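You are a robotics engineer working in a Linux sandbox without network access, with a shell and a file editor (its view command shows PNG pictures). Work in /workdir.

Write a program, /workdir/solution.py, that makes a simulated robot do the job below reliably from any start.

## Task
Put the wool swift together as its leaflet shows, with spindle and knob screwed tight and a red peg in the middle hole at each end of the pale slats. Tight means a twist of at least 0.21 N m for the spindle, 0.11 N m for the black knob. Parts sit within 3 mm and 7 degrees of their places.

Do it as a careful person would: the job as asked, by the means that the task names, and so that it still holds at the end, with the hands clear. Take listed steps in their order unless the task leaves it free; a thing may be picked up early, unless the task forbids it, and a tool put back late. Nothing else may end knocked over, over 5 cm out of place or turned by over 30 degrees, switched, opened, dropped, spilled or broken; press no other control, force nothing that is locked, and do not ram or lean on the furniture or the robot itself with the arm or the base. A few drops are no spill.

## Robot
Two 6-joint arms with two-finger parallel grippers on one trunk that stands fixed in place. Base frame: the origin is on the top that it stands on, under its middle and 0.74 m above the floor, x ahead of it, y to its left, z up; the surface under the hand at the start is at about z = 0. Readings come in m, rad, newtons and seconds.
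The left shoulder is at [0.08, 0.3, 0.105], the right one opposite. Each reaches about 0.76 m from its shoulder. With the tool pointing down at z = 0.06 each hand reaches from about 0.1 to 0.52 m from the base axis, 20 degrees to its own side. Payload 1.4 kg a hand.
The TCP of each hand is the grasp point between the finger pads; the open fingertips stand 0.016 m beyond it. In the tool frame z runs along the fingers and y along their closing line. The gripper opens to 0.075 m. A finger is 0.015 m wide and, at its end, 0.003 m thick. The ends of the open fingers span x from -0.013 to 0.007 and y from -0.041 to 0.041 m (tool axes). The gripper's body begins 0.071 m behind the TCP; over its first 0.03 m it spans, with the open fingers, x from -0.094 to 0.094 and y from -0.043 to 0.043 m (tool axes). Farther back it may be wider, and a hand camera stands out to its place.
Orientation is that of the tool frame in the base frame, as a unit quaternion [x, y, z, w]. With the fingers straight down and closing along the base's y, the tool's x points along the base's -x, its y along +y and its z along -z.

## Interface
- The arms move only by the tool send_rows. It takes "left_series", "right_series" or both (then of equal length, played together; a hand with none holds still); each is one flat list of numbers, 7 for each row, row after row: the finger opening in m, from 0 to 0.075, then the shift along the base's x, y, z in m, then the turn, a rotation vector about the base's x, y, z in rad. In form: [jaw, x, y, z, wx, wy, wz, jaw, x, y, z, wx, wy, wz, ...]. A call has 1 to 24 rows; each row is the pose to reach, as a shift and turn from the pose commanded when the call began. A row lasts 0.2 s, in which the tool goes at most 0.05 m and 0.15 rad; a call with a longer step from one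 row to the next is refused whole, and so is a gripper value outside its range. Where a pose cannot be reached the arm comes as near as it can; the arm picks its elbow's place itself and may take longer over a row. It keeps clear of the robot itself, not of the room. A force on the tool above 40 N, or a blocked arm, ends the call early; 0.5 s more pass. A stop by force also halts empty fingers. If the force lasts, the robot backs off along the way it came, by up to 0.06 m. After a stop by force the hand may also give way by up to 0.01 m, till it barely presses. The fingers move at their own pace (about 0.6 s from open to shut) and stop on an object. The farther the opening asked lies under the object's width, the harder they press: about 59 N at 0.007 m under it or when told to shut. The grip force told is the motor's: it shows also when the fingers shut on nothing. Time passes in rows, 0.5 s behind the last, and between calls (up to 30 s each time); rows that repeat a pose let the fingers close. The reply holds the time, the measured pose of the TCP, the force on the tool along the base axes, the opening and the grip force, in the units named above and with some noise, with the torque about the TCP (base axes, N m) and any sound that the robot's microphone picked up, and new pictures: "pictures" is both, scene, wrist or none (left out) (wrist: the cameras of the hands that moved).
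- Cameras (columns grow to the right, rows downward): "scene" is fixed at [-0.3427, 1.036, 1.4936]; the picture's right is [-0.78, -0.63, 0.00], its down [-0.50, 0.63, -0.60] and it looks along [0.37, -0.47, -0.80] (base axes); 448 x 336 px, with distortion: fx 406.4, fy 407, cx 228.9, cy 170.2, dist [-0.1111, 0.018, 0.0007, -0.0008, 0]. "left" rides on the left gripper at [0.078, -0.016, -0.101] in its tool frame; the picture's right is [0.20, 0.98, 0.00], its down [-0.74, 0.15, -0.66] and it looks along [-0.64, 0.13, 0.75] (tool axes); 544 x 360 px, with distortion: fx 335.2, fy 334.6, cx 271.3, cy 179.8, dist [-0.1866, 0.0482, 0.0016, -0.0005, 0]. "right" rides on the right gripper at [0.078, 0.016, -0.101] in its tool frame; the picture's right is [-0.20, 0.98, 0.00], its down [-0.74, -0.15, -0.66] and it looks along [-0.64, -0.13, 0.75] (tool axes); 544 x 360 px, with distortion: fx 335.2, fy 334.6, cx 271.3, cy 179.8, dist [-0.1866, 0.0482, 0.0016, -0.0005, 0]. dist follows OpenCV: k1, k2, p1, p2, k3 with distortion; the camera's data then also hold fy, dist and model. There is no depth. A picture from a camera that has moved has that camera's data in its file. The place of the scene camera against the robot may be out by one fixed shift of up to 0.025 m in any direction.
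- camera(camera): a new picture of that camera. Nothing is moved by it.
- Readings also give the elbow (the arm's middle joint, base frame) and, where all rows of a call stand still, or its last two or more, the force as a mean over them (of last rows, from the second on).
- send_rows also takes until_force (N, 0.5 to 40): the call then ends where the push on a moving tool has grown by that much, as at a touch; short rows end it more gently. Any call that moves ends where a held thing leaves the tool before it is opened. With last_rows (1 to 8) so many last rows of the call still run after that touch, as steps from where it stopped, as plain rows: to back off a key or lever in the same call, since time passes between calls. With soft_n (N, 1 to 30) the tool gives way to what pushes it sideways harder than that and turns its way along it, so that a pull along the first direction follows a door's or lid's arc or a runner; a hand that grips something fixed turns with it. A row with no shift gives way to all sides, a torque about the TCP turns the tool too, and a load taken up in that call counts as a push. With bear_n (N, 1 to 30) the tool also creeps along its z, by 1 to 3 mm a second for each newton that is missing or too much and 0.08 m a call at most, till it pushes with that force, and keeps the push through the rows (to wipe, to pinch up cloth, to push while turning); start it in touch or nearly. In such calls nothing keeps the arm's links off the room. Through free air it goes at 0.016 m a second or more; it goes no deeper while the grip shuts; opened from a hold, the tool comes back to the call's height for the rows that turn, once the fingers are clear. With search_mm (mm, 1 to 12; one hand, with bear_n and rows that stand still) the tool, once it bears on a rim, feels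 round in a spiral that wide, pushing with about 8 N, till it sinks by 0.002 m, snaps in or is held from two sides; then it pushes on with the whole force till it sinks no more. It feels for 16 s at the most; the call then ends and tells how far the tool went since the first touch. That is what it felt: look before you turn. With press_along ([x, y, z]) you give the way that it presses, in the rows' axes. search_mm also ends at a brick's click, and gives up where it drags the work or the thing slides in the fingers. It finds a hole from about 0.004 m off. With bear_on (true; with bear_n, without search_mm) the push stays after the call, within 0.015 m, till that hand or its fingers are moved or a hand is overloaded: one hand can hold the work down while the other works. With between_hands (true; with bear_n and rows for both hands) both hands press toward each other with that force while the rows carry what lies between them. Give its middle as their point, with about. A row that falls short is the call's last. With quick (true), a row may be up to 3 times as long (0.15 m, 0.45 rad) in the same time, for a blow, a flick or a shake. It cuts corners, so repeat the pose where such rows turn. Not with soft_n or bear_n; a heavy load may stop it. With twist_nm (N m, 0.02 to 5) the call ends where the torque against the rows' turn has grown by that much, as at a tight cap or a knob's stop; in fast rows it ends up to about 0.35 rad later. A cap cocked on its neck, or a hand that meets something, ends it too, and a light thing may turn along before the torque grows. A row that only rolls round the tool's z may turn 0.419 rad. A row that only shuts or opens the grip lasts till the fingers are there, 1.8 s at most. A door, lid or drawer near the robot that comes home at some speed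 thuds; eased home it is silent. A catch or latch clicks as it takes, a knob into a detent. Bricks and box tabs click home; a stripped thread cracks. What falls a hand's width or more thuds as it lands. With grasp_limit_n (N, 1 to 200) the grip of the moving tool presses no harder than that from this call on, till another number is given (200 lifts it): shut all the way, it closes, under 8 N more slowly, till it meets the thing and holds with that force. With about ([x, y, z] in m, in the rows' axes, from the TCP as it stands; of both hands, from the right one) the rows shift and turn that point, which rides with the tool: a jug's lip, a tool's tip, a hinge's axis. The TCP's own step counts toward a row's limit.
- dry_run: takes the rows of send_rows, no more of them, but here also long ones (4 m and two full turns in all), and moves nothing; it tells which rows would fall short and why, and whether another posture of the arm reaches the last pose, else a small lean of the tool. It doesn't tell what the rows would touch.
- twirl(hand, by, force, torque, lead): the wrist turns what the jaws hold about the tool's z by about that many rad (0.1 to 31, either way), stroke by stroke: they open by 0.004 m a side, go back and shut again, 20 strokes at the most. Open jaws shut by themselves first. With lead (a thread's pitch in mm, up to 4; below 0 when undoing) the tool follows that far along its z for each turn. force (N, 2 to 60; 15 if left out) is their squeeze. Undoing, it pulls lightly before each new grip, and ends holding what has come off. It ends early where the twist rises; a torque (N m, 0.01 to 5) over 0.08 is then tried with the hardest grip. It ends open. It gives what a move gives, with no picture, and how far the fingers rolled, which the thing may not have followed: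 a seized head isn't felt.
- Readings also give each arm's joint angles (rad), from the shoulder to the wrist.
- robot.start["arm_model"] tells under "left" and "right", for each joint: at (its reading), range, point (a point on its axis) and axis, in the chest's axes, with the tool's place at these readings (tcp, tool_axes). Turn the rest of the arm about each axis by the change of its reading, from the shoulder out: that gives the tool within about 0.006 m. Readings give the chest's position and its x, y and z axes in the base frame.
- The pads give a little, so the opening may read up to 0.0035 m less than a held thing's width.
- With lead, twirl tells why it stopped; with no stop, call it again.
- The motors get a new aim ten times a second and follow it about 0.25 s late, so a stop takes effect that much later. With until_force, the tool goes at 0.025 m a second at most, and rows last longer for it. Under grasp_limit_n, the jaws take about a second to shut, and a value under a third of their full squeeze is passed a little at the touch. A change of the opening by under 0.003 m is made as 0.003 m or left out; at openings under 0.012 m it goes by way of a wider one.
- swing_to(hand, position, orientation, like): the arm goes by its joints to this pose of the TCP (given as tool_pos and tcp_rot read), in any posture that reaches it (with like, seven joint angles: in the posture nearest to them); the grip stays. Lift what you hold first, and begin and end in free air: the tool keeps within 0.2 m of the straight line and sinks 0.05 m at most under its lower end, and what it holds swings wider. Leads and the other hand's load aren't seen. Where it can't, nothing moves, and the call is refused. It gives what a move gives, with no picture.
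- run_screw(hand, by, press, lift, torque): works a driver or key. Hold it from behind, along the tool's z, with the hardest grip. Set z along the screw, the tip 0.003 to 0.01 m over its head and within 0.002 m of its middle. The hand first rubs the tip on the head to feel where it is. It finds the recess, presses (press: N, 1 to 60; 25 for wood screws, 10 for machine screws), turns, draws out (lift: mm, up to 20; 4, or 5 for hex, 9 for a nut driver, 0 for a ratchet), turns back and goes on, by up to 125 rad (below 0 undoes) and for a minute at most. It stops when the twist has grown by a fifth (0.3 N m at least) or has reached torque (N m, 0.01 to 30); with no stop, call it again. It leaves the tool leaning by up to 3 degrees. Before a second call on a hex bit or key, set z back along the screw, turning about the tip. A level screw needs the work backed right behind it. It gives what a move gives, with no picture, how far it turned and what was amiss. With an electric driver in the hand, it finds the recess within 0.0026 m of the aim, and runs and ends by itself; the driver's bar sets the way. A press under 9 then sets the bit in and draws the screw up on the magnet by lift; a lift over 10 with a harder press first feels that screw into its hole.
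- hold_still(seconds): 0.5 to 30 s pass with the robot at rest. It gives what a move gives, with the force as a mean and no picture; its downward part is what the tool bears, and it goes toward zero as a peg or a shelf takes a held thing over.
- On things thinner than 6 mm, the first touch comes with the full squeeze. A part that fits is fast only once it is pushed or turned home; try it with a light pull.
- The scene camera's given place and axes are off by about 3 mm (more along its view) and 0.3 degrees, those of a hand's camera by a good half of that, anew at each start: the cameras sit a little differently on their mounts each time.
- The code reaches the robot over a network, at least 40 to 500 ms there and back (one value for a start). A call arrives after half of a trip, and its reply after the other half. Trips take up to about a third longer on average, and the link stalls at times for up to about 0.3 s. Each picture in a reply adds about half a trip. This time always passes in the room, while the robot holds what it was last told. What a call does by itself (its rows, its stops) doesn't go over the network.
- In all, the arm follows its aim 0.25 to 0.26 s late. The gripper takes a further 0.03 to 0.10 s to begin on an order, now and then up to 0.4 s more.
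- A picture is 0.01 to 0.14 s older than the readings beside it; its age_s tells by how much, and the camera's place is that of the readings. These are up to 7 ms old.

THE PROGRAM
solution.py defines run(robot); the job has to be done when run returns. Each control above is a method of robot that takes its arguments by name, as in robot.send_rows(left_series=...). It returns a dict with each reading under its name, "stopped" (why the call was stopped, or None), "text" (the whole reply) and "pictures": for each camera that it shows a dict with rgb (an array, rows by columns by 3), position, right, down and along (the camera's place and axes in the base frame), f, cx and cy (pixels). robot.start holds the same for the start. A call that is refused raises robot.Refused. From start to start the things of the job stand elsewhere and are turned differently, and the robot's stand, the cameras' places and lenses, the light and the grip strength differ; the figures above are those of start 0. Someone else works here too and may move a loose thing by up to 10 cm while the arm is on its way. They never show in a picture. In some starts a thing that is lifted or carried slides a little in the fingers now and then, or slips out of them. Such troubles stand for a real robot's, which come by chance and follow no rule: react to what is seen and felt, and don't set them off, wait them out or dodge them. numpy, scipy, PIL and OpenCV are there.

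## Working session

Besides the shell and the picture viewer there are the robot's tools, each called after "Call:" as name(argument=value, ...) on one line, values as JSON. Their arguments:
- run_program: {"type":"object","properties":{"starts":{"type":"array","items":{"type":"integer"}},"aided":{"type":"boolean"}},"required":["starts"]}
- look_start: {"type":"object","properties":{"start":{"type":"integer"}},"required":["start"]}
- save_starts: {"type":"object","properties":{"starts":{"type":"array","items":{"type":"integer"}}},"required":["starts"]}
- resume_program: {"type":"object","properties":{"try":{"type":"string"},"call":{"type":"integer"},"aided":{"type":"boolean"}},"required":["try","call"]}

Start 0 reads:
time_s: 0.0
left_tool_pos: [0.3977, 0.2941, 0.1143]
left_tcp_rot: [-0.003, 1.0, -0.006, -0.006]
left_wrist_force: [-0.1, 0.5, -0.7]
left_wrist_torque: [0.02, -0.01, -0.01]
left_finger_gap: 0.0749
left_grasp_force: 0.1
left_joint angles: [0.009, 0.44, 0.0, 1.332, 1.382, 1.559, 0.016]
left_elbow: [0.1921, 0.299, 0.344]
right_tool_pos: [0.3976, -0.2944, 0.1219]
right_tcp_rot: [0.003, 1.0, 0.007, -0.01]
right_wrist_force: [0.0, 0.3, -0.3]
right_wrist_torque: [0.0, 0.0, -0.03]
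right_finger_gap: 0.0749
right_grasp_force: 0.0
right_joint angles: [0.009, 0.452, 0.0, 1.286, 1.426, 1.557, 0.014]
right_elbow: [0.195, -0.2991, 0.3431]
chest position: [0.0, 0.0001, 0.1052]
chest axes: [[1.0, 0.0, 0.0], [0.0, 1.0, 0.0], [0.0, 0.0, 1.0]]
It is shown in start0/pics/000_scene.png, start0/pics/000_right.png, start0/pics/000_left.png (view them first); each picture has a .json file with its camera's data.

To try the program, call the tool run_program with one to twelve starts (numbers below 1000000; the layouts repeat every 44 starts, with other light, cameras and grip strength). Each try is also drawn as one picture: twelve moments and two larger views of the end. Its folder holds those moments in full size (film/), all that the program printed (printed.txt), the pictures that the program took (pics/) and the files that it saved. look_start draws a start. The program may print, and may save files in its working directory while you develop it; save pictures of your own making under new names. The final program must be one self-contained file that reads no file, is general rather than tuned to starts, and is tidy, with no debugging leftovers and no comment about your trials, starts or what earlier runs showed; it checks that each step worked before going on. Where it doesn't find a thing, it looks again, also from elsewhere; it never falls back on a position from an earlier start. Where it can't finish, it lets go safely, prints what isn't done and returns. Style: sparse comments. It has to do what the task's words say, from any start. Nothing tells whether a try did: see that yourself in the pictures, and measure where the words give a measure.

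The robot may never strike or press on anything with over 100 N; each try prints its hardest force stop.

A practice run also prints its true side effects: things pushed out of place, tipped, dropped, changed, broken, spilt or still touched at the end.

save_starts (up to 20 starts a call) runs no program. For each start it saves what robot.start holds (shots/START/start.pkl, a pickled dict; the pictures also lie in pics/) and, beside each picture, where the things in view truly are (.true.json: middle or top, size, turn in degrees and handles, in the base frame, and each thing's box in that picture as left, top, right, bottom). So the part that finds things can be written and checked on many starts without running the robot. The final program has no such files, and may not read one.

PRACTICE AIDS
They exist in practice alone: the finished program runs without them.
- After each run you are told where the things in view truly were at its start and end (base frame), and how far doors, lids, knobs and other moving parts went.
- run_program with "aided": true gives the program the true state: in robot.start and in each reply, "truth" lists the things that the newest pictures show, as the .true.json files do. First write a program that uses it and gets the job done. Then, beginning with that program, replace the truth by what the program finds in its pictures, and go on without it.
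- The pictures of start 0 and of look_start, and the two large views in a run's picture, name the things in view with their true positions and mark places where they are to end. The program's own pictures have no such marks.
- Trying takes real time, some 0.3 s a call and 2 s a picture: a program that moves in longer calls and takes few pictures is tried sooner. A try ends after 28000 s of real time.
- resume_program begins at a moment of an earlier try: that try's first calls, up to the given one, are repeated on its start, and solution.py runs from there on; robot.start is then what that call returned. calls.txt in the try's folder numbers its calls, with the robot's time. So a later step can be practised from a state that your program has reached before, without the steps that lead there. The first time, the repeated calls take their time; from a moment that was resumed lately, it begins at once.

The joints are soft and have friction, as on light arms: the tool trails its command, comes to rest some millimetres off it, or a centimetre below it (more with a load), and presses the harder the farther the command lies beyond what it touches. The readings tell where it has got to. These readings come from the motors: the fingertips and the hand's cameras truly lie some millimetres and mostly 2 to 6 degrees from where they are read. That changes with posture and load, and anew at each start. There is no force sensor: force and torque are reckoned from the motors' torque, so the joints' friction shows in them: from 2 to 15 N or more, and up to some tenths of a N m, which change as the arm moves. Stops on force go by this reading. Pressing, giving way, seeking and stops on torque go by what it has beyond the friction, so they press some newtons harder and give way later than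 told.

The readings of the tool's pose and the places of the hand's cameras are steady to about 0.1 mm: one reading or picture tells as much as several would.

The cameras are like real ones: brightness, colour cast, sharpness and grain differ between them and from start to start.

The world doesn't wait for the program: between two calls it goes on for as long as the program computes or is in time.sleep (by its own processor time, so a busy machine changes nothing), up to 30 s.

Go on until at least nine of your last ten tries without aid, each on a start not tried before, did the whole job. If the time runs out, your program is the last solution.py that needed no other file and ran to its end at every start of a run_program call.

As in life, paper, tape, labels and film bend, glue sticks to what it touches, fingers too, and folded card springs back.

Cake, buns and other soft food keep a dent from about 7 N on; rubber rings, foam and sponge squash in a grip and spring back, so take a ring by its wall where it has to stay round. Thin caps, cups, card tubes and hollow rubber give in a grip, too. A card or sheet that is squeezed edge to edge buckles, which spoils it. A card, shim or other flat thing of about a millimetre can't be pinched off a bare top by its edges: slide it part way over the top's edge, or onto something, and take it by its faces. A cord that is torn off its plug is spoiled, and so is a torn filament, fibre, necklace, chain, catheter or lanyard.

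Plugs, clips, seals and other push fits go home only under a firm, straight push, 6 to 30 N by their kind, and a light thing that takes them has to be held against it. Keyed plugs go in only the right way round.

```bash
cd /workdir; ls -laR . | head -100; nproc; free -g; python3 -V
```

```text
.:
total 16
drwxr-xr-x  4 agent agent 4096 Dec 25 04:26 .
drwxr-xr-x 22 root  root  4096 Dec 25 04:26 ..
drwxr-xr-x  2 agent agent 4096 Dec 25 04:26 pics
drwxr-xr-x  3 agent agent 4096 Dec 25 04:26 start0

./pics:
total 8
drwxr-xr-x 2 agent agent 4096 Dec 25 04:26 .
drwxr-xr-x 4 agent agent 4096 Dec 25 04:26 ..

./start0:
total 12
drwxr-xr-x 3 agent agent 4096 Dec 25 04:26 .
drwxr-xr-x 4 agent agent 4096 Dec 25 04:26 ..
drwxr-xr-x 2 agent agent 4096 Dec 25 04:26 pics

./start0/pics:
total 736
drwxr-xr-x 2 agent agent   4096 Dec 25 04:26 .
drwxr-xr-x 3 agent agent   4096 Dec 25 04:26 ..
-rw-r--r-- 1 agent agent    277 Jan  1  1970 000_left.json
-rw-r--r-- 1 agent agent 232175 Jan  1  1970 000_left.png
-rw-r--r-- 1 agent agent    279 Jan  1  1970 000_right.json
-rw-r--r-- 1 agent agent 227248 Jan  1  1970 000_right.png
-rw-r--r-- 1 agent agent    277 Jan  1  1970 000_scene.json
-rw-r--r-- 1 agent agent 268271 Jan  1  1970 000_scene.png
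2
               total        used        free      shared  buff/cache   available
Mem:               3           0           3           0           0           3
Swap:              0           0           0
Python 3.13.15
```

View /workdir/start0/pics/000_scene.png

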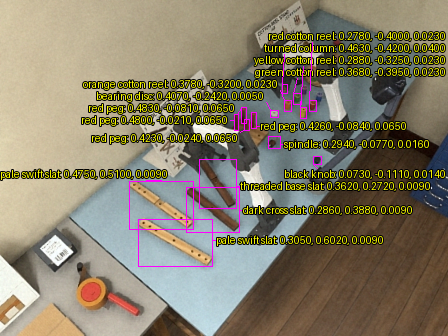

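View /workdir/start0/pics/000_right.png

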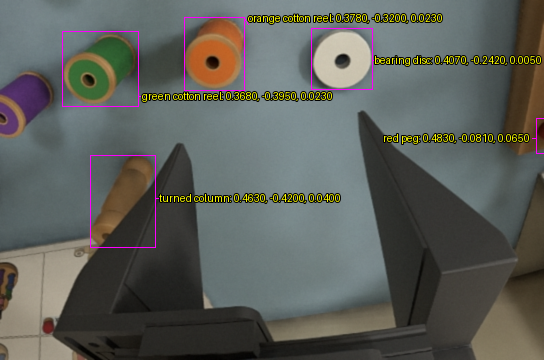

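View /workdir/start0/pics/000_left.png

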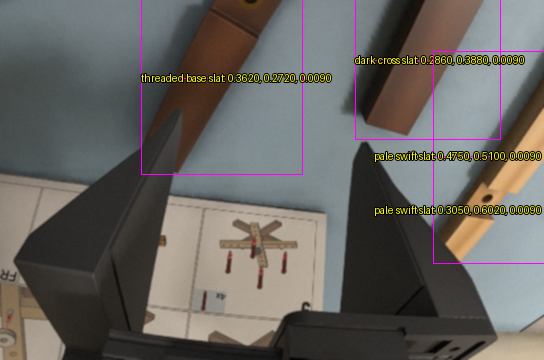

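```bash
cd /workdir; cat start0/pics/*.json; pip list 2>/dev/null | head -50; which gcc g++ cc clang
```

```text
{"position": [0.3216, 0.2793, 0.2163], "right": [-0.2092, 0.9779, -0.0103], "down": [0.7441, 0.1659, 0.6471], "along": [0.6346, 0.1276, -0.7623], "f": 335.2, "cx": 271.3, "cy": 179.8, "fy": 334.6, "dist": [-0.1866, 0.0482, 0.0016, -0.0005, 0], "model": "radial", "age_s": 0.04}{"position": [0.3215, -0.2797, 0.2244], "right": [0.2084, 0.9781, 0.0083], "down": [0.7504, -0.1654, 0.6399], "along": [0.6272, -0.1271, -0.7684], "f": 335.2, "cx": 271.3, "cy": 179.8, "fy": 334.6, "dist": [-0.1866, 0.0482, 0.0016, -0.0005, 0], "model": "radial", "age_s": 0.045}{"position": [-0.3427, 1.036, 1.4936], "right": [-0.7795, -0.6265, 0.0], "down": [-0.5025, 0.6252, -0.5972], "along": [0.3741, -0.4655, -0.8021], "f": 406.4, "cx": 228.9, "cy": 170.2, "fy": 407.0, "dist": [-0.1111, 0.018, 0.0007, -0.0008, 0], "model": "radial", "age_s": 0.074}which: no gcc in (/usr/local/sbin:/usr/local/bin:/usr/sbin:/usr/bin:/sbin:/bin)
which: no g++ in (/usr/local/sbin:/usr/local/bin:/usr/sbin:/usr/bin:/sbin:/bin)
which: no cc in (/usr/local/sbin:/usr/local/bin:/usr/sbin:/usr/bin:/sbin:/bin)
which: no clang in (/usr/local/sbin:/usr/local/bin:/usr/sbin:/usr/bin:/sbin:/bin)
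```

Call:
save_starts(starts=[0,1,2,3,4,5,6,7,8,9,10,11,12,13,14,15,16,17,18,19])

```text
shots/0: start.pkl, pics/000_scene.true.json, pics/000_right.true.json, pics/000_left.true.json
shots/1: start.pkl, pics/000_scene.true.json, pics/000_right.true.json, pics/000_left.true.json
shots/2: start.pkl, pics/000_scene.true.json, pics/000_right.true.json, pics/000_left.true.json
shots/3: start.pkl, pics/000_scene.true.json, pics/000_right.true.json, pics/000_left.true.json
shots/4: start.pkl, pics/000_scene.true.json, pics/000_right.true.json, pics/000_left.true.json
shots/5: start.pkl, pics/000_scene.true.json, pics/000_right.true.json, pics/000_left.true.json
shots/6: start.pkl, pics/000_scene.true.json, pics/000_right.true.json, pics/000_left.true.json
shots/7: start.pkl, pics/000_scene.true.json, pics/000_right.true.json, pics/000_left.true.json
shots/8: start.pkl, pics/000_scene.true.json, pics/000_right.true.json, pics/000_left.true.json
shots/9: start.pkl, pics/000_scene.true.json, pics/000_right.true.json, pics/000_left.true.json
shots/10: start.pkl, pics/000_scene.true.json, pics/000_right.true.json, pics/000_left.true.json
shots/11: start.pkl, pics/000_scene.true.json, pics/000_right.true.json, pics/000_left.true.json
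shots/12: start.pkl, pics/000_scene.true.json, pics/000_right.true.json, pics/000_left.true.json
shots/13: start.pkl, pics/000_scene.true.json, pics/000_right.true.json, pics/000_left.true.json
shots/14: start.pkl, pics/000_scene.true.json, pics/000_right.true.json, pics/000_left.true.json
shots/15: start.pkl, pics/000_scene.true.json, pics/000_right.true.json, pics/000_left.true.json
shots/16: start.pkl, pics/000_scene.true.json, pics/000_right.true.json, pics/000_left.true.json
shots/17: start.pkl, pics/000_scene.true.json, pics/000_right.true.json, pics/000_left.true.json
shots/18: start.pkl, pics/000_scene.true.json, pics/000_right.true.json, pics/000_left.true.json
shots/19: start.pkl, pics/000_scene.true.json, pics/000_right.true.json, pics/000_left.true.json
```

Call:
look_start(start=1)

```text
time_s: 0.0
left_tool_pos: [0.3979, 0.2946, 0.1148]
left_tcp_rot: [-0.002, 1.0, -0.004, -0.005]
left_wrist_force: [-0.5, 0.2, -1.0]
left_wrist_torque: [0.02, 0.0, -0.01]
left_finger_gap: 0.075
left_grasp_force: 0.0
left_joint angles: [0.01, 0.44, 0.0, 1.328, 1.384, 1.562, 0.012]
left_elbow: [0.192, 0.2989, 0.3439]
right_tool_pos: [0.3976, -0.2949, 0.1224]
right_tcp_rot: [0.002, 1.0, 0.006, -0.01]
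right_wrist_force: [0.5, 0.2, 0.6]
right_wrist_torque: [0.0, 0.01, 0.01]
right_finger_gap: 0.075
right_grasp_force: 0.1
right_joint angles: [0.009, 0.45, 0.0, 1.285, 1.426, 1.559, 0.012]
right_elbow: [0.195, -0.299, 0.3429]
chest position: [0.0, -0.0002, 0.1048]
chest axes: [[1.0, 0.0, 0.0], [0.0, 1.0, 0.0], [0.0, 0.0, 1.0]]
pictures: runs/002_start1/pics/000_scene.png, runs/002_start1/pics/000_right.png, runs/002_start1/pics/000_left.png
```

```bash
cd /workdir; ls -R shots/0 runs; cat shots/0/pics/000_scene.true.json; echo; python3 -c "
import pickle
s=pickle.load(open('shots/0/start.pkl','rb'))
for k,v in s.items():
    if k=='pictures':
        for c,p in v.items(): print(c,{a:(b if a!='rgb' else b.shape) for a,b in p.items()})
    else: print(k,':',v)
import numpy,scipy,cv2,PIL
print(numpy.__version__,scipy.__version__,cv2.__version__,PIL.__version__)
"; python3 -c "
import pkgutil
print([m.name for m in pkgutil.iter_modules() if 'site-packages' in str(m.module_finder)])"
```

```text
runs:
002_start1

runs/002_start1:
pics

runs/002_start1/pics:
000_left.json
000_left.png
000_right.json
000_right.png
000_scene.json
000_scene.png

shots/0:
pics
start.pkl

shots/0/pics:
000_left.json
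000_left.png
000_left.true.json
000_right.json
000_right.png
000_right.true.json
000_scene.json
000_scene.png
000_scene.true.json
{"time_s": 0.0, "things": [{"name": "threaded base slat", "centre": [0.362, 0.272, 0.009], "size": [0.28, 0.034, 0.018], "yaw": 159.0, "tilt": 0, "foot_top_z": [0.0, 0.018], "box": [199, 159, 236, 208]}, {"name": "dark cross slat", "centre": [0.286, 0.388, 0.009], "size": [0.28, 0.034, 0.018], "yaw": 177.0, "tilt": 180, "foot_top_z": [0.0, 0.018], "box": [186, 187, 239, 232]}, {"name": "pale swift slat", "centre": [0.475, 0.51, 0.009], "size": [0.34, 0.034, 0.018], "yaw": -178.0, "tilt": 0, "foot_top_z": [0.0, 0.018], "box": [129, 181, 193, 229]}, {"name": "pale swift slat", "centre": [0.305, 0.602, 0.009], "size": [0.34, 0.034, 0.018], "yaw": -172.0, "tilt": 180, "foot_top_z": [0.0, 0.018], "box": [138, 219, 212, 266]}, {"name": "red peg", "centre": [0.423, -0.024, 0.065], "size": [0.022, 0.022, 0.11], "yaw": 93.0, "tilt": 0, "foot_top_z": [0.01, 0.12], "box": [244, 119, 249, 130]}, {"name": "red peg", "centre": [0.48, -0.021, 0.065], "size": [0.022, 0.022, 0.11], "yaw": 93.0, "tilt": 0, "foot_top_z": [0.01, 0.12], "box": [234, 114, 238, 130]}, {"name": "red peg", "centre": [0.426, -0.084, 0.065], "size": [0.022, 0.022, 0.11], "yaw": 93.0, "tilt": 0, "foot_top_z": [0.01, 0.12], "box": [251, 112, 256, 128]}, {"name": "red peg", "centre": [0.483, -0.081, 0.065], "size": [0.022, 0.022, 0.11], "yaw": 93.0, "tilt": 0, "foot_top_z": [0.01, 0.12], "box": [241, 107, 246, 123]}, {"name": "bearing disc", "centre": [0.407, -0.242, 0.005], "size": [0.04, 0.04, 0.009], "yaw": -151.0, "tilt": 0, "foot_top_z": [0.0, 0.009], "box": [270, 110, 278, 117]}, {"name": "spindle", "centre": [0.294, -0.077, 0.016], "size": [0.032, 0.032, 0.088], "yaw": 180.0, "tilt":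 90, "foot_top_z": [-0.003, 0.034], "box": [268, 136, 280, 148]}, {"name": "black knob", "centre": [0.073, -0.111, 0.014], "size": [0.032, 0.032, 0.028], "yaw": 82.0, "tilt": 0, "foot_top_z": [0.0, 0.028], "box": [313, 156, 321, 164]}, {"name": "orange cotton reel", "centre": [0.378, -0.32, 0.023], "size": [0.032, 0.032, 0.045], "yaw": 90.0, "tilt": 0, "foot_top_z": [0.0, 0.045], "box": [284, 100, 291, 111]}, {"name": "green cotton reel", "centre": [0.368, -0.395, 0.023], "size": [0.032, 0.032, 0.045], "yaw": 90.0, "tilt": 0, "foot_top_z": [0.0, 0.045], "box": [293, 93, 301, 104]}, {"name": "yellow cotton reel", "centre": [0.288, -0.325, 0.023], "size": [0.032, 0.032, 0.045], "yaw": 90.0, "tilt": 0, "foot_top_z": [0.0, 0.045], "box": [300, 107, 306, 118]}, {"name": "turned column", "centre": [0.463, -0.42, 0.04], "size": [0.026, 0.026, 0.08], "yaw": 90.0, "tilt": 0, "foot_top_z": [0.0, 0.08], "box": [282, 84, 287, 93]}, {"name": "red cotton reel", "centre": [0.278, -0.4, 0.023], "size": [0.032, 0.032, 0.045], "yaw": 90.0, "tilt": 0, "foot_top_z": [0.0, 0.045], "box": [309, 100, 316, 111]}]}
stopped : None
text : time_s: 0.0
left_tool_pos: [0.3977, 0.2941, 0.1143]
left_tcp_rot: [-0.003, 1.0, -0.006, -0.006]
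left_wrist_force: [-0.1, 0.5, -0.7]
left_wrist_torque: [0.02, -0.01, -0.01]
left_finger_gap: 0.0749
left_grasp_force: 0.1
left_joint angles: [0.009, 0.44, 0.0, 1.332, 1.382, 1.559, 0.016]
left_elbow: [0.1921, 0.299, 0.344]
right_tool_pos: [0.3976, -0.2944, 0.1219]
right_tcp_rot: [0.003, 1.0, 0.007, -0.01]
right_wrist_force: [0.0, 0.3, -0.3]
right_wrist_torque: [0.0, 0.0, -0.03]
right_finger_gap: 0.0749
right_grasp_force: 0.0
right_joint angles: [0.009, 0.452, 0.0, 1.286, 1.426, 1.557, 0.014]
right_elbow: [0.195, -0.2991, 0.3431]
chest position: [0.0, 0.0001, 0.1052]
chest axes: [[1.0, 0.0, 0.0], [0.0, 1.0, 0.0], [0.0, 0.0, 1.0]]
time_s : 0.0
left_tool_pos : [0.3977, 0.2941, 0.1143]
left_tcp_rot : [-0.003, 1.0, -0.006, -0.006]
left_wrist_force : [-0.1, 0.5, -0.7]
left_wrist_torque : [0.02, -0.01, -0.01]
left_finger_gap : 0.0749
left_grasp_force : 0.1
left_joint angles : [0.009, 0.44, 0.0, 1.332, 1.382, 1.559, 0.016]
left_elbow : [0.1921, 0.299, 0.344]
right_tool_pos : [0.3976, -0.2944, 0.1219]
right_tcp_rot : [0.003, 1.0, 0.007, -0.01]
right_wrist_force : [0.0, 0.3, -0.3]
right_wrist_torque : [0.0, 0.0, -0.03]
right_finger_gap : 0.0749
right_grasp_force : 0.0
right_joint angles : [0.009, 0.452, 0.0, 1.286, 1.426, 1.557, 0.014]
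right_elbow : [0.195, -0.2991, 0.3431]
chest position : [0.0, 0.0001, 0.1052]
chest axes : [[1.0, 0.0, 0.0], [0.0, 1.0, 0.0], [0.0, 0.0, 1.0]]
scene {'position': array([-0.3427,  1.036 ,  1.4936]), 'right': array([-0.7795, -0.6265,  0.    ]), 'down': array([-0.5025,  0.6252, -0.5972]), 'along': array([ 0.3741, -0.4655, -0.8021]), 'f': 406.4, 'cx': 228.9, 'cy': 170.2, 'fy': 407.0, 'dist': array([-0.1111,  0.018 ,  0.0007, -0.0008,  0.    ]), 'model': 'radial', 'age_s': 0.074, 'rgb': (336, 448, 3)}
right {'position': array([ 0.3215, -0.2797,  0.2244]), 'right': array([0.2084, 0.9781, 0.0083]), 'down': array([ 0.7504, -0.1654,  0.6399]), 'along': array([ 0.6272, -0.1271, -0.7684]), 'f': 335.2, 'cx': 271.3, 'cy': 179.8, 'fy': 334.6, 'dist': array([-0.1866,  0.0482,  0.0016, -0.0005,  0.    ]), 'model': 'radial', 'age_s': 0.045, 'rgb': (360, 544, 3)}
left {'position': array([0.3216, 0.2793, 0.2163]), 'right': array([-0.2092,  0.9779, -0.0103]), 'down': array([0.7441, 0.1659, 0.6471]), 'along': array([ 0.6346,  0.1276, -0.7623]), 'f': 335.2, 'cx': 271.3, 'cy': 179.8, 'fy': 334.6, 'dist': array([-0.1866,  0.0482,  0.0016, -0.0005,  0.    ]), 'model': 'radial', 'age_s': 0.04, 'rgb': (360, 544, 3)}
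arm_model : {'left': {'at': [0.00925, 0.44, 0.0, 1.33134, 1.38178, 1.55875, 0.01518], 'range': [[-2.58309, 3.01942], [-1.53589, 2.05949], [0.0, 0.0], [0.03491, 3.05433], [-1.53589, 1.53589], [0.03491, 3.10669], [-2.05949, 2.05949]], 'point': [[0.06, 0.3, -0.0409], [0.08, 0.2998, 0.0], [0.08, 0.2998, 0.0], [0.1925, 0.2988, 0.2389], [0.4445, 0.2964, 0.2489], [0.4831, 0.2961, 0.1744], [0.4432, 0.2961, 0.1396]], 'axis': [[0.0, 0.0, -1.0], [0.0092, 1.0, 0.0], [0.0, 0.0, 0.0], [0.0092, 1.0, 0.0], [0.0092, 1.0, 0.0], [0.9999, -0.0092, -0.0116], [0.0117, 0.0119, 0.9999]], 'slides': [False, False, False, False, False, False, False], 'tcp': [0.3977, 0.2942, 0.0091], 'tool_axes': [[-0.9999, -0.0061, 0.0118], [-0.0062, 0.9999, -0.0118], [-0.0117, -0.0119, -0.9999]]}, 'right': {'at': [0.00803, 0.45134, 0.0, 1.28631, 1.42541, 1.55718, 0.01379], 'range': [[-2.58309, 3.01942], [-1.53589, 2.05949], [0.0, 0.0], [0.03491, 3.05433], [-1.53589, 1.53589], [0.03491, 3.10669], [-2.05949, 2.05949]], 'point': [[0.06, -0.3, -0.0409], [0.08, -0.2998, 0.0], [0.08, -0.2998, 0.0], [0.1952, -0.2989, 0.2376], [0.4467, -0.2969, 0.2561], [0.4846, -0.2966, 0.1812], [0.4444, -0.2964, 0.1468]], 'axis': [[0.0, 0.0, 1.0], [-0.0081, 1.0, 0.0], [0.0, 0.0, 0.0], [-0.0081, 1.0, 0.0], [-0.0081, 1.0, 0.0], [-0.9997, -0.0081, 0.0215], [-0.0216, 0.0134, -0.9997]], 'slides': [False, False, False, False, False, False, False], 'tcp': [0.3975, -0.2944, 0.0168], 'tool_axes': [[-0.9998, 0.0056, 0.0217], [0.0059, 0.9999, 0.0133], [-0.0216, 0.0134, -0.9997]]}}
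2.3.5 1.16.1 4.12.0 12.3.0
['OpenGL', 'PIL', 'absl', 'etils', 'fsspec', 'glfw', 'importlib_resources', 'mujoco', 'numpy', 'scipy', 'typing_extensions', 'zipp']
```

Call:
save_starts(starts=[20,21,22,23,24,25,26,27,28,29,30,31,32,33,34,35,36,37,38,39])

```text
shots/20: start.pkl, pics/000_scene.true.json, pics/000_right.true.json, pics/000_left.true.json
shots/21: start.pkl, pics/000_scene.true.json, pics/000_right.true.json, pics/000_left.true.json
shots/22: start.pkl, pics/000_scene.true.json, pics/000_right.true.json, pics/000_left.true.json
start 23: the simulator could not run this start; take another
shots/24: start.pkl, pics/000_scene.true.json, pics/000_right.true.json, pics/000_left.true.json
shots/25: start.pkl, pics/000_scene.true.json, pics/000_right.true.json, pics/000_left.true.json
shots/26: start.pkl, pics/000_scene.true.json, pics/000_right.true.json, pics/000_left.true.json
shots/27: start.pkl, pics/000_scene.true.json, pics/000_right.true.json, pics/000_left.true.json
shots/28: start.pkl, pics/000_scene.true.json, pics/000_right.true.json, pics/000_left.true.json
shots/29: start.pkl, pics/000_scene.true.json, pics/000_right.true.json, pics/000_left.true.json
shots/30: start.pkl, pics/000_scene.true.json, pics/000_right.true.json, pics/000_left.true.json
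shots/31: start.pkl, pics/000_scene.true.json, pics/000_right.true.json, pics/000_left.true.json
shots/32: start.pkl, pics/000_scene.true.json, pics/000_right.true.json, pics/000_left.true.json
shots/33: start.pkl, pics/000_scene.true.json, pics/000_right.true.json, pics/000_left.true.json
shots/34: start.pkl, pics/000_scene.true.json, pics/000_right.true.json, pics/000_left.true.json
shots/35: start.pkl, pics/000_scene.true.json, pics/000_right.true.json, pics/000_left.true.json
shots/36: start.pkl, pics/000_scene.true.json, pics/000_right.true.json, pics/000_left.true.json
shots/37: start.pkl, pics/000_scene.true.json, pics/000_right.true.json, pics/000_left.true.json
shots/38: start.pkl, pics/000_scene.true.json, pics/000_right.true.json, pics/000_left.true.json
shots/39: start.pkl, pics/000_scene.true.json, pics/000_right.true.json, pics/000_left.true.json
```

Call:
save_starts(starts=[40,41,42,43,67])

```text
shots/40: start.pkl, pics/000_scene.true.json, pics/000_right.true.json, pics/000_left.true.json
shots/41: start.pkl, pics/000_scene.true.json, pics/000_right.true.json, pics/000_left.true.json
shots/42: start.pkl, pics/000_scene.true.json, pics/000_right.true.json, pics/000_left.true.json
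shots/43: start.pkl, pics/000_scene.true.json, pics/000_right.true.json, pics/000_left.true.json
shots/67: start.pkl, pics/000_scene.true.json, pics/000_right.true.json, pics/000_left.true.json
```

```bash
cd /workdir; mkdir -p tmp; cat > tmp/mont.py <<'E'
import sys,cv2,numpy as np
def mont(files,cols,scale=1,labels=None):
    ims=[cv2.imread(f) if isinstance(f,str) else f for f in files]
    ims=[cv2.resize(i,None,fx=scale,fy=scale,interpolation=cv2.INTER_CUBIC) if scale!=1 else i.copy() for i in ims]
    h=max(i.shape[0] for i in ims); w=max(i.shape[1] for i in ims)
    rows=(len(ims)+cols-1)//cols
    M=np.zeros((rows*h,cols*w,3),np.uint8)
    for k,i in enumerate(ims):
        l=labels[k] if labels else (files[k][-22:] if isinstance(files[k],str) else str(k))
        cv2.putText(i,l,(3,14),0,0.45,(0,255,255),1)
        M[k//cols*h:k//cols*h+i.shape[0],k%cols*w:k%cols*w+i.shape[1]]=i
    return M
if __name__=='__main__':
    cv2.imwrite(sys.argv[1],mont(sys.argv[4:],int(sys.argv[2]),float(sys.argv[3])))
E
python3 tmp/mont.py tmp/a.png 4 1 $(for i in 0 1 2 3 4 5 6 7 8 9 10 11; do echo shots/$i/pics/000_scene.png; done)
python3 tmp/mont.py tmp/b.png 1 3.5 shots/0/pics/000_scene.png
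```

```text
(no output)
```

View /workdir/tmp/a.png

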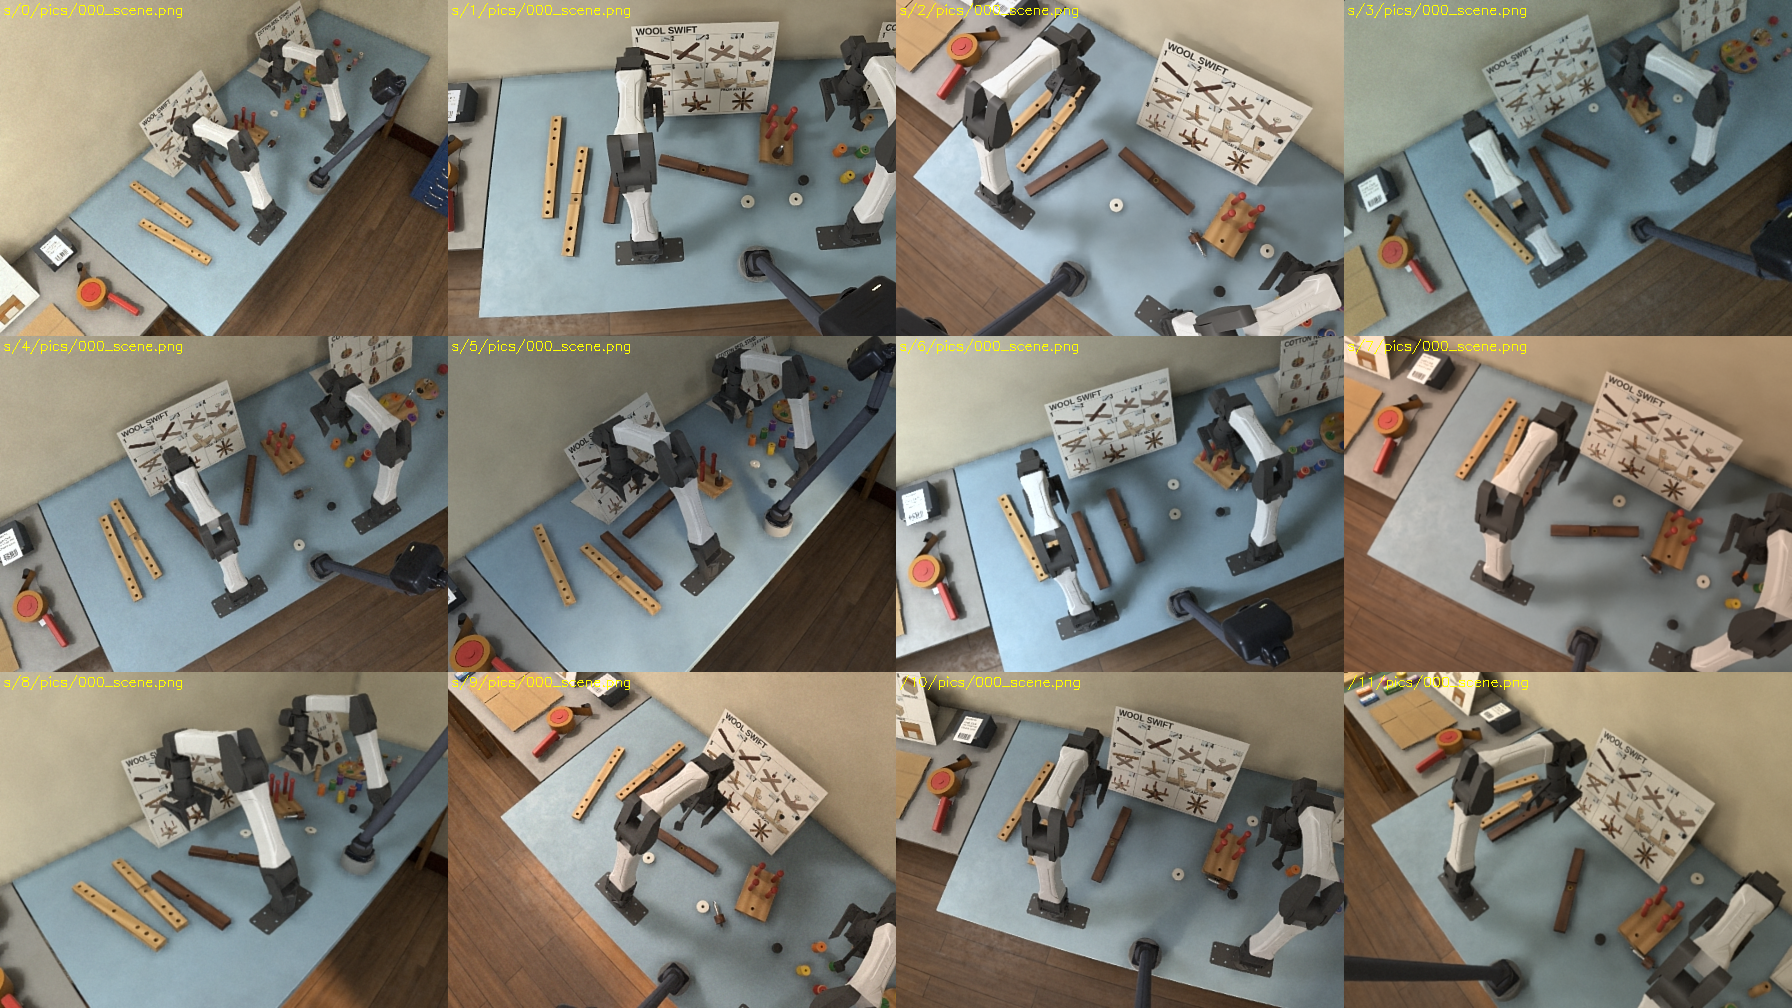

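View /workdir/tmp/b.png

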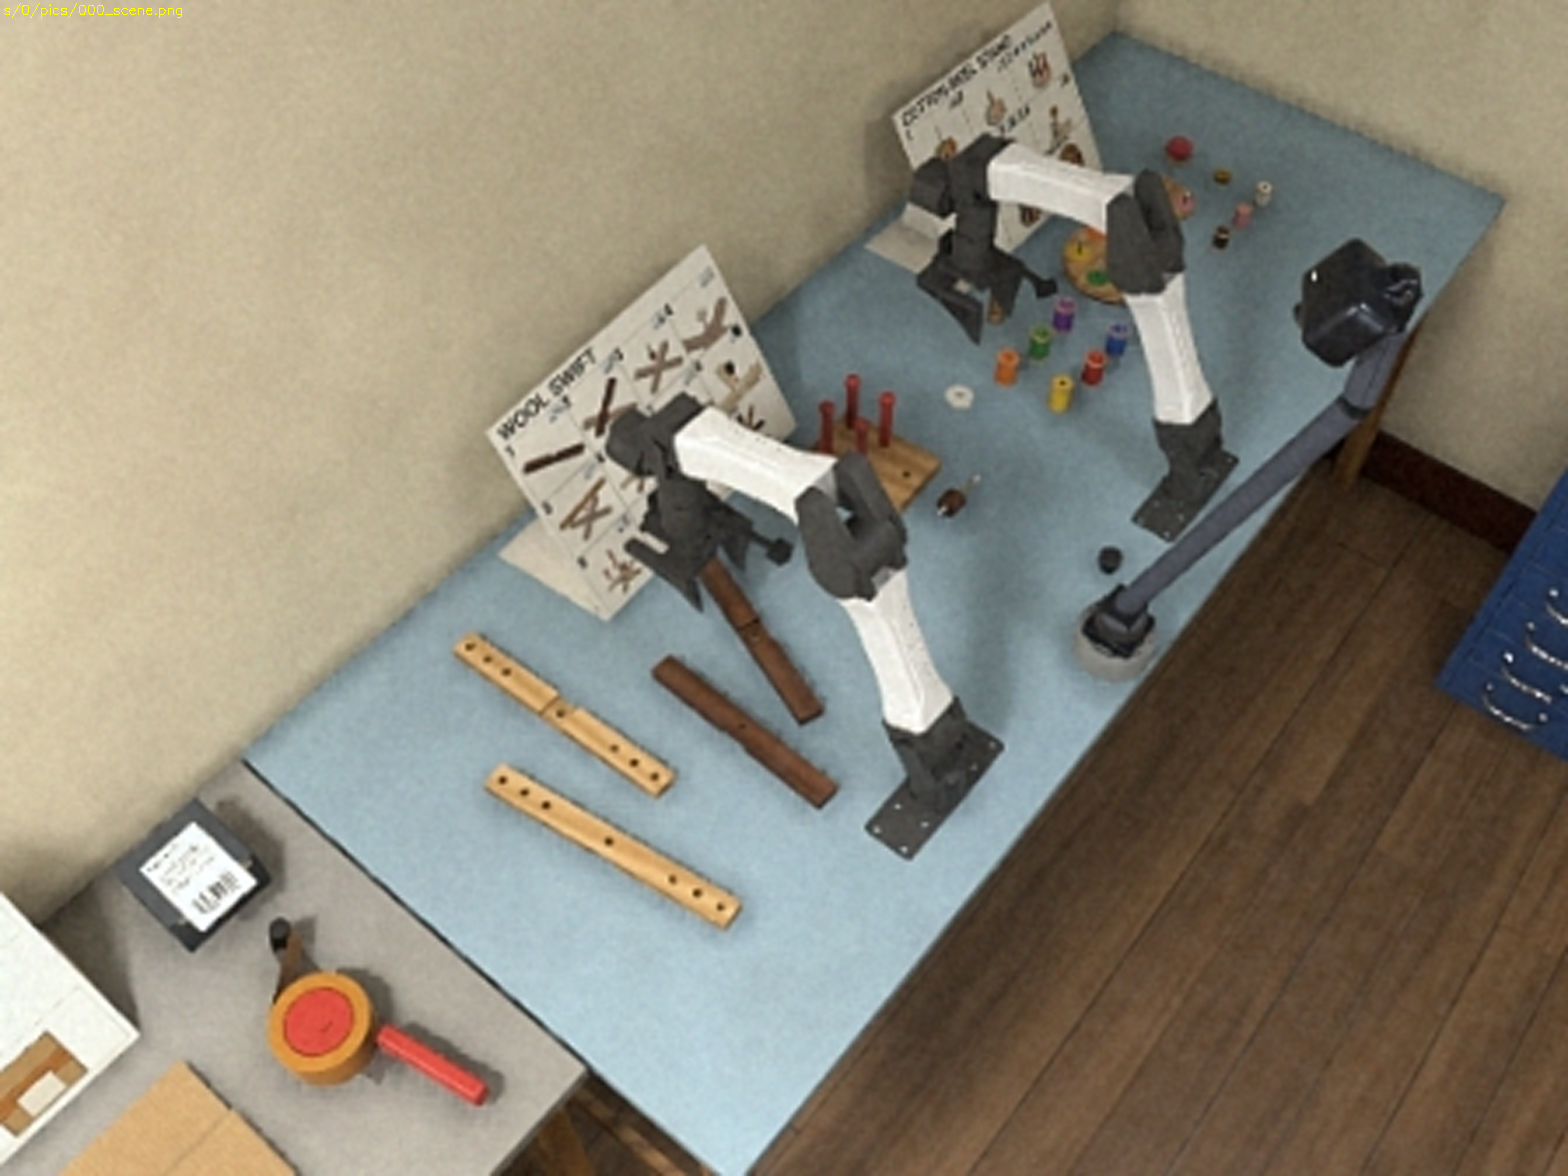

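```bash
cd /workdir; cat > tmp/lay.py <<'E'
import json,glob,os
def things(s):
    T={}
    for c in ('scene','left','right'):
        for t in json.load(open(f'shots/{s}/pics/000_{c}.true.json'))['things']:
            T[(t['name'],tuple(t['centre']))]=t
    return list(T.values())
if __name__=='__main__':
    names=set()
    for s in sorted(int(x) for x in os.listdir('shots')):
        T=things(s)
        names|={(t['name'],tuple(t['size'])) for t in T}
        o=f'{s:2d} '
        for nm,ab in (('threaded base slat','B'),('dark cross slat','X'),('pale swift slat','P'),('spindle','S'),('bearing disc','D'),('black knob','K')):
            for t in T:
                if t['name']==nm:
                    c=t['centre']; o+=f" {ab}({c[0]*1000:.0f},{c[1]*1000:.0f}"+(f",{c[2]*1000:.0f}" if ab in 'S' else '')+(f" y{t['yaw']:.0f}" if ab in 'BXPS' else '')+(f" t{t['tilt']}" if t['tilt'] else '')+")"
        p=[t['centre'] for t in T if t['name']=='red peg']
        if p: o+=f" pegs{len(p)}({sum(a[0] for a in p)/len(p)*1000:.0f},{sum(a[1] for a in p)/len(p)*1000:.0f})"
        print(o)
    for n in sorted(names): print(n)
E
python3 tmp/lay.py
```

```text
 0  B(362,272 y159) X(286,388 y177 t180) P(475,510 y-178) P(305,602 y-172 t180) S(294,-77,16 y180 t90) D(407,-242) K(73,-111) pegs4(453,-53)
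 1  B(298,121 y72) X(288,393 y170 t180) P(229,516 y-7) P(346,594 y178 t180) S(327,-112,55 y80) D(184,-154) D(188,-5) K(239,-184) pegs4(412,-128)
 2  B(380,-36 y-97) X(257,209 y159 t180) P(337,325 y-179) P(366,417 y173 t180) S(292,-240,16 y155 t90) D(392,-422) D(250,18) K(214,-361) pegs4(422,-293)
 3  B(387,28 y30) X(335,175 y177 t180) P(381,313 y178) P(283,413 y-167 t180) S(297,-280,16 y-179 t90) D(352,-452) D(498,-130) K(216,-306) pegs4(438,-292)
 4  B(388,74 y143) X(357,328 y-167 t180) P(428,528 y-177) P(392,607 y177 t180) S(273,-97,16 y178 t90) D(111,20) K(173,-162) pegs4(483,-120)
 5  B(362,241 y-86) X(268,440 y175 t180) P(248,510 y179) P(445,615 y162 t180) S(264,-11,55 y86) D(242,-218) K(124,-160) pegs3(340,-25)
 6  B(319,79 y2) X(277,219 y-178 t180) P(450,323 y177) P(399,424 y-169 t180) S(325,-374,16 y117 t90) D(402,-136) D(297,-100) K(246,-247) pegs4(438,-308)
 7  B(326,103 y113) X(349,351 y171 t180) P(429,470 y-174) P(475,573 y175 t180) S(301,-101,16 y157 t90) D(317,-272) D(450,69) K(158,-224) pegs4(430,-140)
 8  B(296,250 y31) X(257,461 y-176 t180) P(361,528 y178) P(350,632 y-170 t180) S(289,-81,16 y-32 t90) D(204,-52) D(356,123) K(162,-286) pegs4(406,-136)
 9  B(324,274 y99) X(444,521 y178 t180) P(474,576 y180) P(303,682 y-162 t180) S(239,33,16 y146 t90) D(220,332) D(225,86) K(286,-173) pegs4(409,-8)
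10  B(323,192 y-7) X(484,351 y177 t180) P(353,436 y-178) P(405,534 y169 t180) S(277,-179,16 y79 t90) D(275,-47) D(531,-267) K(250,-232) pegs4(405,-190)
11  B(311,88 y-145) X(373,396 y176 t180) P(406,461 y178) P(368,570 y162 t180) S(313,-204,16 y7 t90) D(330,-292) D(627,-155) K(263,-88) pegs4(432,-153)
12  B(391,128 y-45) X(353,448 y-178 t180) P(495,535 y178) P(363,642 y-168 t180) S(281,-143,16 y164 t90) D(220,-18) D(223,118) K(124,-65) pegs4(424,-131)
13  B(301,50 y-16) X(259,241 y160 t180) P(378,423 y-178) P(408,537 y177 t180) S(223,-207,16 y178 t90) D(499,-162) K(217,-335) pegs4(356,-194)
14  B(310,-46 y150) X(386,221 y-170 t180) P(432,311 y177) P(488,401 y180 t180) S(298,-285,16 y119 t90) D(339,91) D(241,-422) K(170,-299) pegs4(443,-314)
15  B(350,-54 y93) X(423,135 y-176 t180) P(303,216 y175) P(462,333 y-173 t180) S(234,-282,16 y-153 t90) D(191,-254) D(234,-120) K(397,-549) pegs4(376,-300)
16  B(286,235 y-147) X(348,395 y-178 t180) P(274,458 y-180) P(381,572 y165 t180) S(223,-92,16 y155 t90) D(155,50) D(483,-177) K(231,-270) pegs4(352,-127)
17  B(306,-17 y-132) X(333,184 y177 t180) P(379,267 y-178) P(354,388 y-179 t180) S(224,-324,16 y136 t90) D(399,-248) D(295,-222) K(19,-455) pegs4(361,-368)
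18  B(347,214 y83) X(302,410 y-180 t180) P(426,473 y177) P(438,536 y-179 t180) S(188,-51,16 y163 t90) D(202,103) D(425,20) K(185,-303) pegs4(335,-108)
19  B(288,130 y3) X(262,289 y-175 t180) P(340,462 y-178) P(403,574 y164 t180) S(220,-94,16 y131 t90) D(342,23) D(436,-233) K(126,-105) pegs4(384,-105)
20  B(334,-7 y-142) X(322,138 y-176 t180) P(369,217 y175) P(318,315 y-177 t180) S(262,-387,16 y33 t90) D(544,-445) D(398,-242) K(233,-513) pegs4(408,-379)
21  B(284,214 y-101) X(322,434 y-179 t180) P(252,510 y-179) P(170,602 y-172 t180) S(201,-141,16 y18 t90) D(133,190) D(208,6) K(133,-176) pegs4(352,-140)
22  B(336,-49 y-79) X(342,189 y177 t180) P(357,331 y176) P(408,419 y-176 t180) S(288,-356,25 y-167 t91) D(291,-337) D(201,-49) K(180,-378) pegs4(511,-303)
24  B(364,112 y-72) X(316,287 y178 t180) P(288,357 y-180) P(458,414 y178 t180) S(251,-244,16 y0 t90) D(126,79) D(255,5) K(163,-445) pegs4(447,-239)
25  B(318,209 y65) X(353,393 y-177 t180) P(295,465 y175) P(458,573 y174 t180) S(322,-143,16 y140 t90) D(186,-69) D(372,-53) K(177,-193) pegs4(466,-165)
26  B(374,253 y-93) X(372,446 y-179 t180) P(430,522 y5) P(450,639 y164 t180) S(239,-104,16 y-134 t90) D(278,-204) D(140,8) K(84,-55) pegs4(378,-83)
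27  B(413,-244 y-114) X(283,-36 y-172 t180) P(417,123 y176) P(316,213 y176 t180) S(256,-483,16 y-89 t90) D(218,-401) D(200,-170) K(55,-508) pegs4(503,-499)
28  B(350,21 y-62) X(307,315 y179 t180) P(341,380 y178) P(403,481 y179 t180) S(344,-270,16 y174 t90) D(189,-308) D(387,-408) K(245,-286) pegs4(482,-247)
29  B(345,117 y-114) X(274,339 y-157 t180) P(345,466 y-176) P(315,544 y-178 t180) S(160,-176,16 y137 t90) D(202,115) D(65,96) K(23,-172) pegs4(360,-120)
30  B(422,152 y-121) X(310,364 y-167 t180) P(450,472 y-179) P(364,578 y-179 t180) D(272,173) D(348,-293) pegs4(485,-169)
31  B(350,112 y-88) X(338,345 y-178 t180) P(325,410 y-177) P(351,540 y174 t180) S(284,-193,16 y0 t90) D(264,167) D(270,-60) K(165,-361) pegs4(407,-221)
32  B(257,-130 y179) X(252,113 y166 t180) P(336,264 y-176) P(474,373 y-180 t180) S(201,-342,16 y172 t90) D(198,15) D(573,-362) K(117,-473) pegs4(332,-370)
33  B(319,227 y147) X(272,427 y166 t180) P(228,522 y-3) P(349,633 y179 t180) S(260,-3,16 y3 t90) D(399,-20) D(424,95) K(189,-96) pegs4(422,-124)
34  B(426,129 y-76) X(311,374 y-161 t180) P(369,480 y177) P(464,568 y-180 t180) S(321,-139,16 y-9 t90) D(546,-247) K(132,-190) pegs4(446,-152)
35  B(293,210 y173) X(329,413 y-178 t180) P(348,532 y177) P(402,612 y-179 t180) S(282,-131,16 y-157 t90) D(376,-237) D(182,24) K(138,-118) pegs4(396,-50)
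36  B(408,-10 y-91) X(371,180 y-176 t180) P(486,319 y-173) P(406,417 y-172 t180) S(338,-416,16 y-167 t90) D(338,-3) K(250,-352) pegs4(448,-327)
37  B(235,160 y-3) X(302,410 y-178 t180) P(335,485 y179) P(267,570 y-169 t180) S(171,-125,16 y31 t90) D(390,-288) D(297,91) K(160,-232) pegs4(368,-83)
38  B(385,146 y-133) X(335,308 y-178 t180) P(375,424 y179) P(481,486 y179 t180) S(228,-119,55 y68 t4) D(418,-11) D(481,-139) K(377,-323) pegs4(342,-161)
39  B(315,140 y119) X(271,418 y166 t180) P(343,511 y177) P(481,635 y173 t180) S(361,-98,55 y103) D(74,-92) D(420,-208) K(200,-38) pegs4(445,-78)
40  B(360,308 y-95) X(350,506 y-179 t180) P(277,584 y-179) P(339,645 y179 t180) S(246,-112,16 y-119 t90) D(214,270) D(122,106) K(205,-158) pegs4(368,-34)
41  B(327,-30 y-83) X(276,188 y-167 t180) P(529,322 y174) P(485,427 y-177 t180) S(297,-306,16 y-178 t90) D(449,-44) D(246,-217) K(223,-431) pegs4(484,-325)
42  B(334,159 y92) X(378,335 y179 t180) P(374,404 y179) P(294,496 y170 t180) S(278,-165,16 y168 t90) D(457,-312) D(112,-58) K(122,-190) pegs4(416,-156)
43  B(282,187 y61) X(259,379 y179 t180) P(271,458 y-177) P(243,569 y173 t180) S(132,-53,16 y157 t90) D(315,12) D(115,176) K(182,-233) pegs4(262,-109)
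67  B(353,-51 y12) X(261,213 y-166 t180) P(297,324 y-177) P(419,418 y-180 t180) S(378,-342,55 y117) D(348,-192) D(271,-269) K(159,-250) pegs4(454,-302)
('bearing disc', (0.04, 0.04, 0.009))
('black knob', (0.032, 0.032, 0.028))
('blue cotton reel', (0.032, 0.032, 0.045))
('dark cross slat', (0.28, 0.034, 0.018))
('green cotton reel', (0.032, 0.032, 0.045))
('orange cotton reel', (0.032, 0.032, 0.045))
('pale swift slat', (0.34, 0.034, 0.018))
('peg block', (0.104, 0.16, 0.026))
('purple cotton reel', (0.032, 0.032, 0.045))
('red cotton reel', (0.032, 0.032, 0.045))
('red peg', (0.022, 0.022, 0.11))
('red tape gun', (0.307, 0.125, 0.058))
('spindle', (0.032, 0.032, 0.088))
('threaded base slat', (0.28, 0.034, 0.018))
('turned column', (0.026, 0.026, 0.08))
('wool swift leaflet', (0.42, 0.193, 0.265))
('yellow cotton reel', (0.032, 0.032, 0.045))
```

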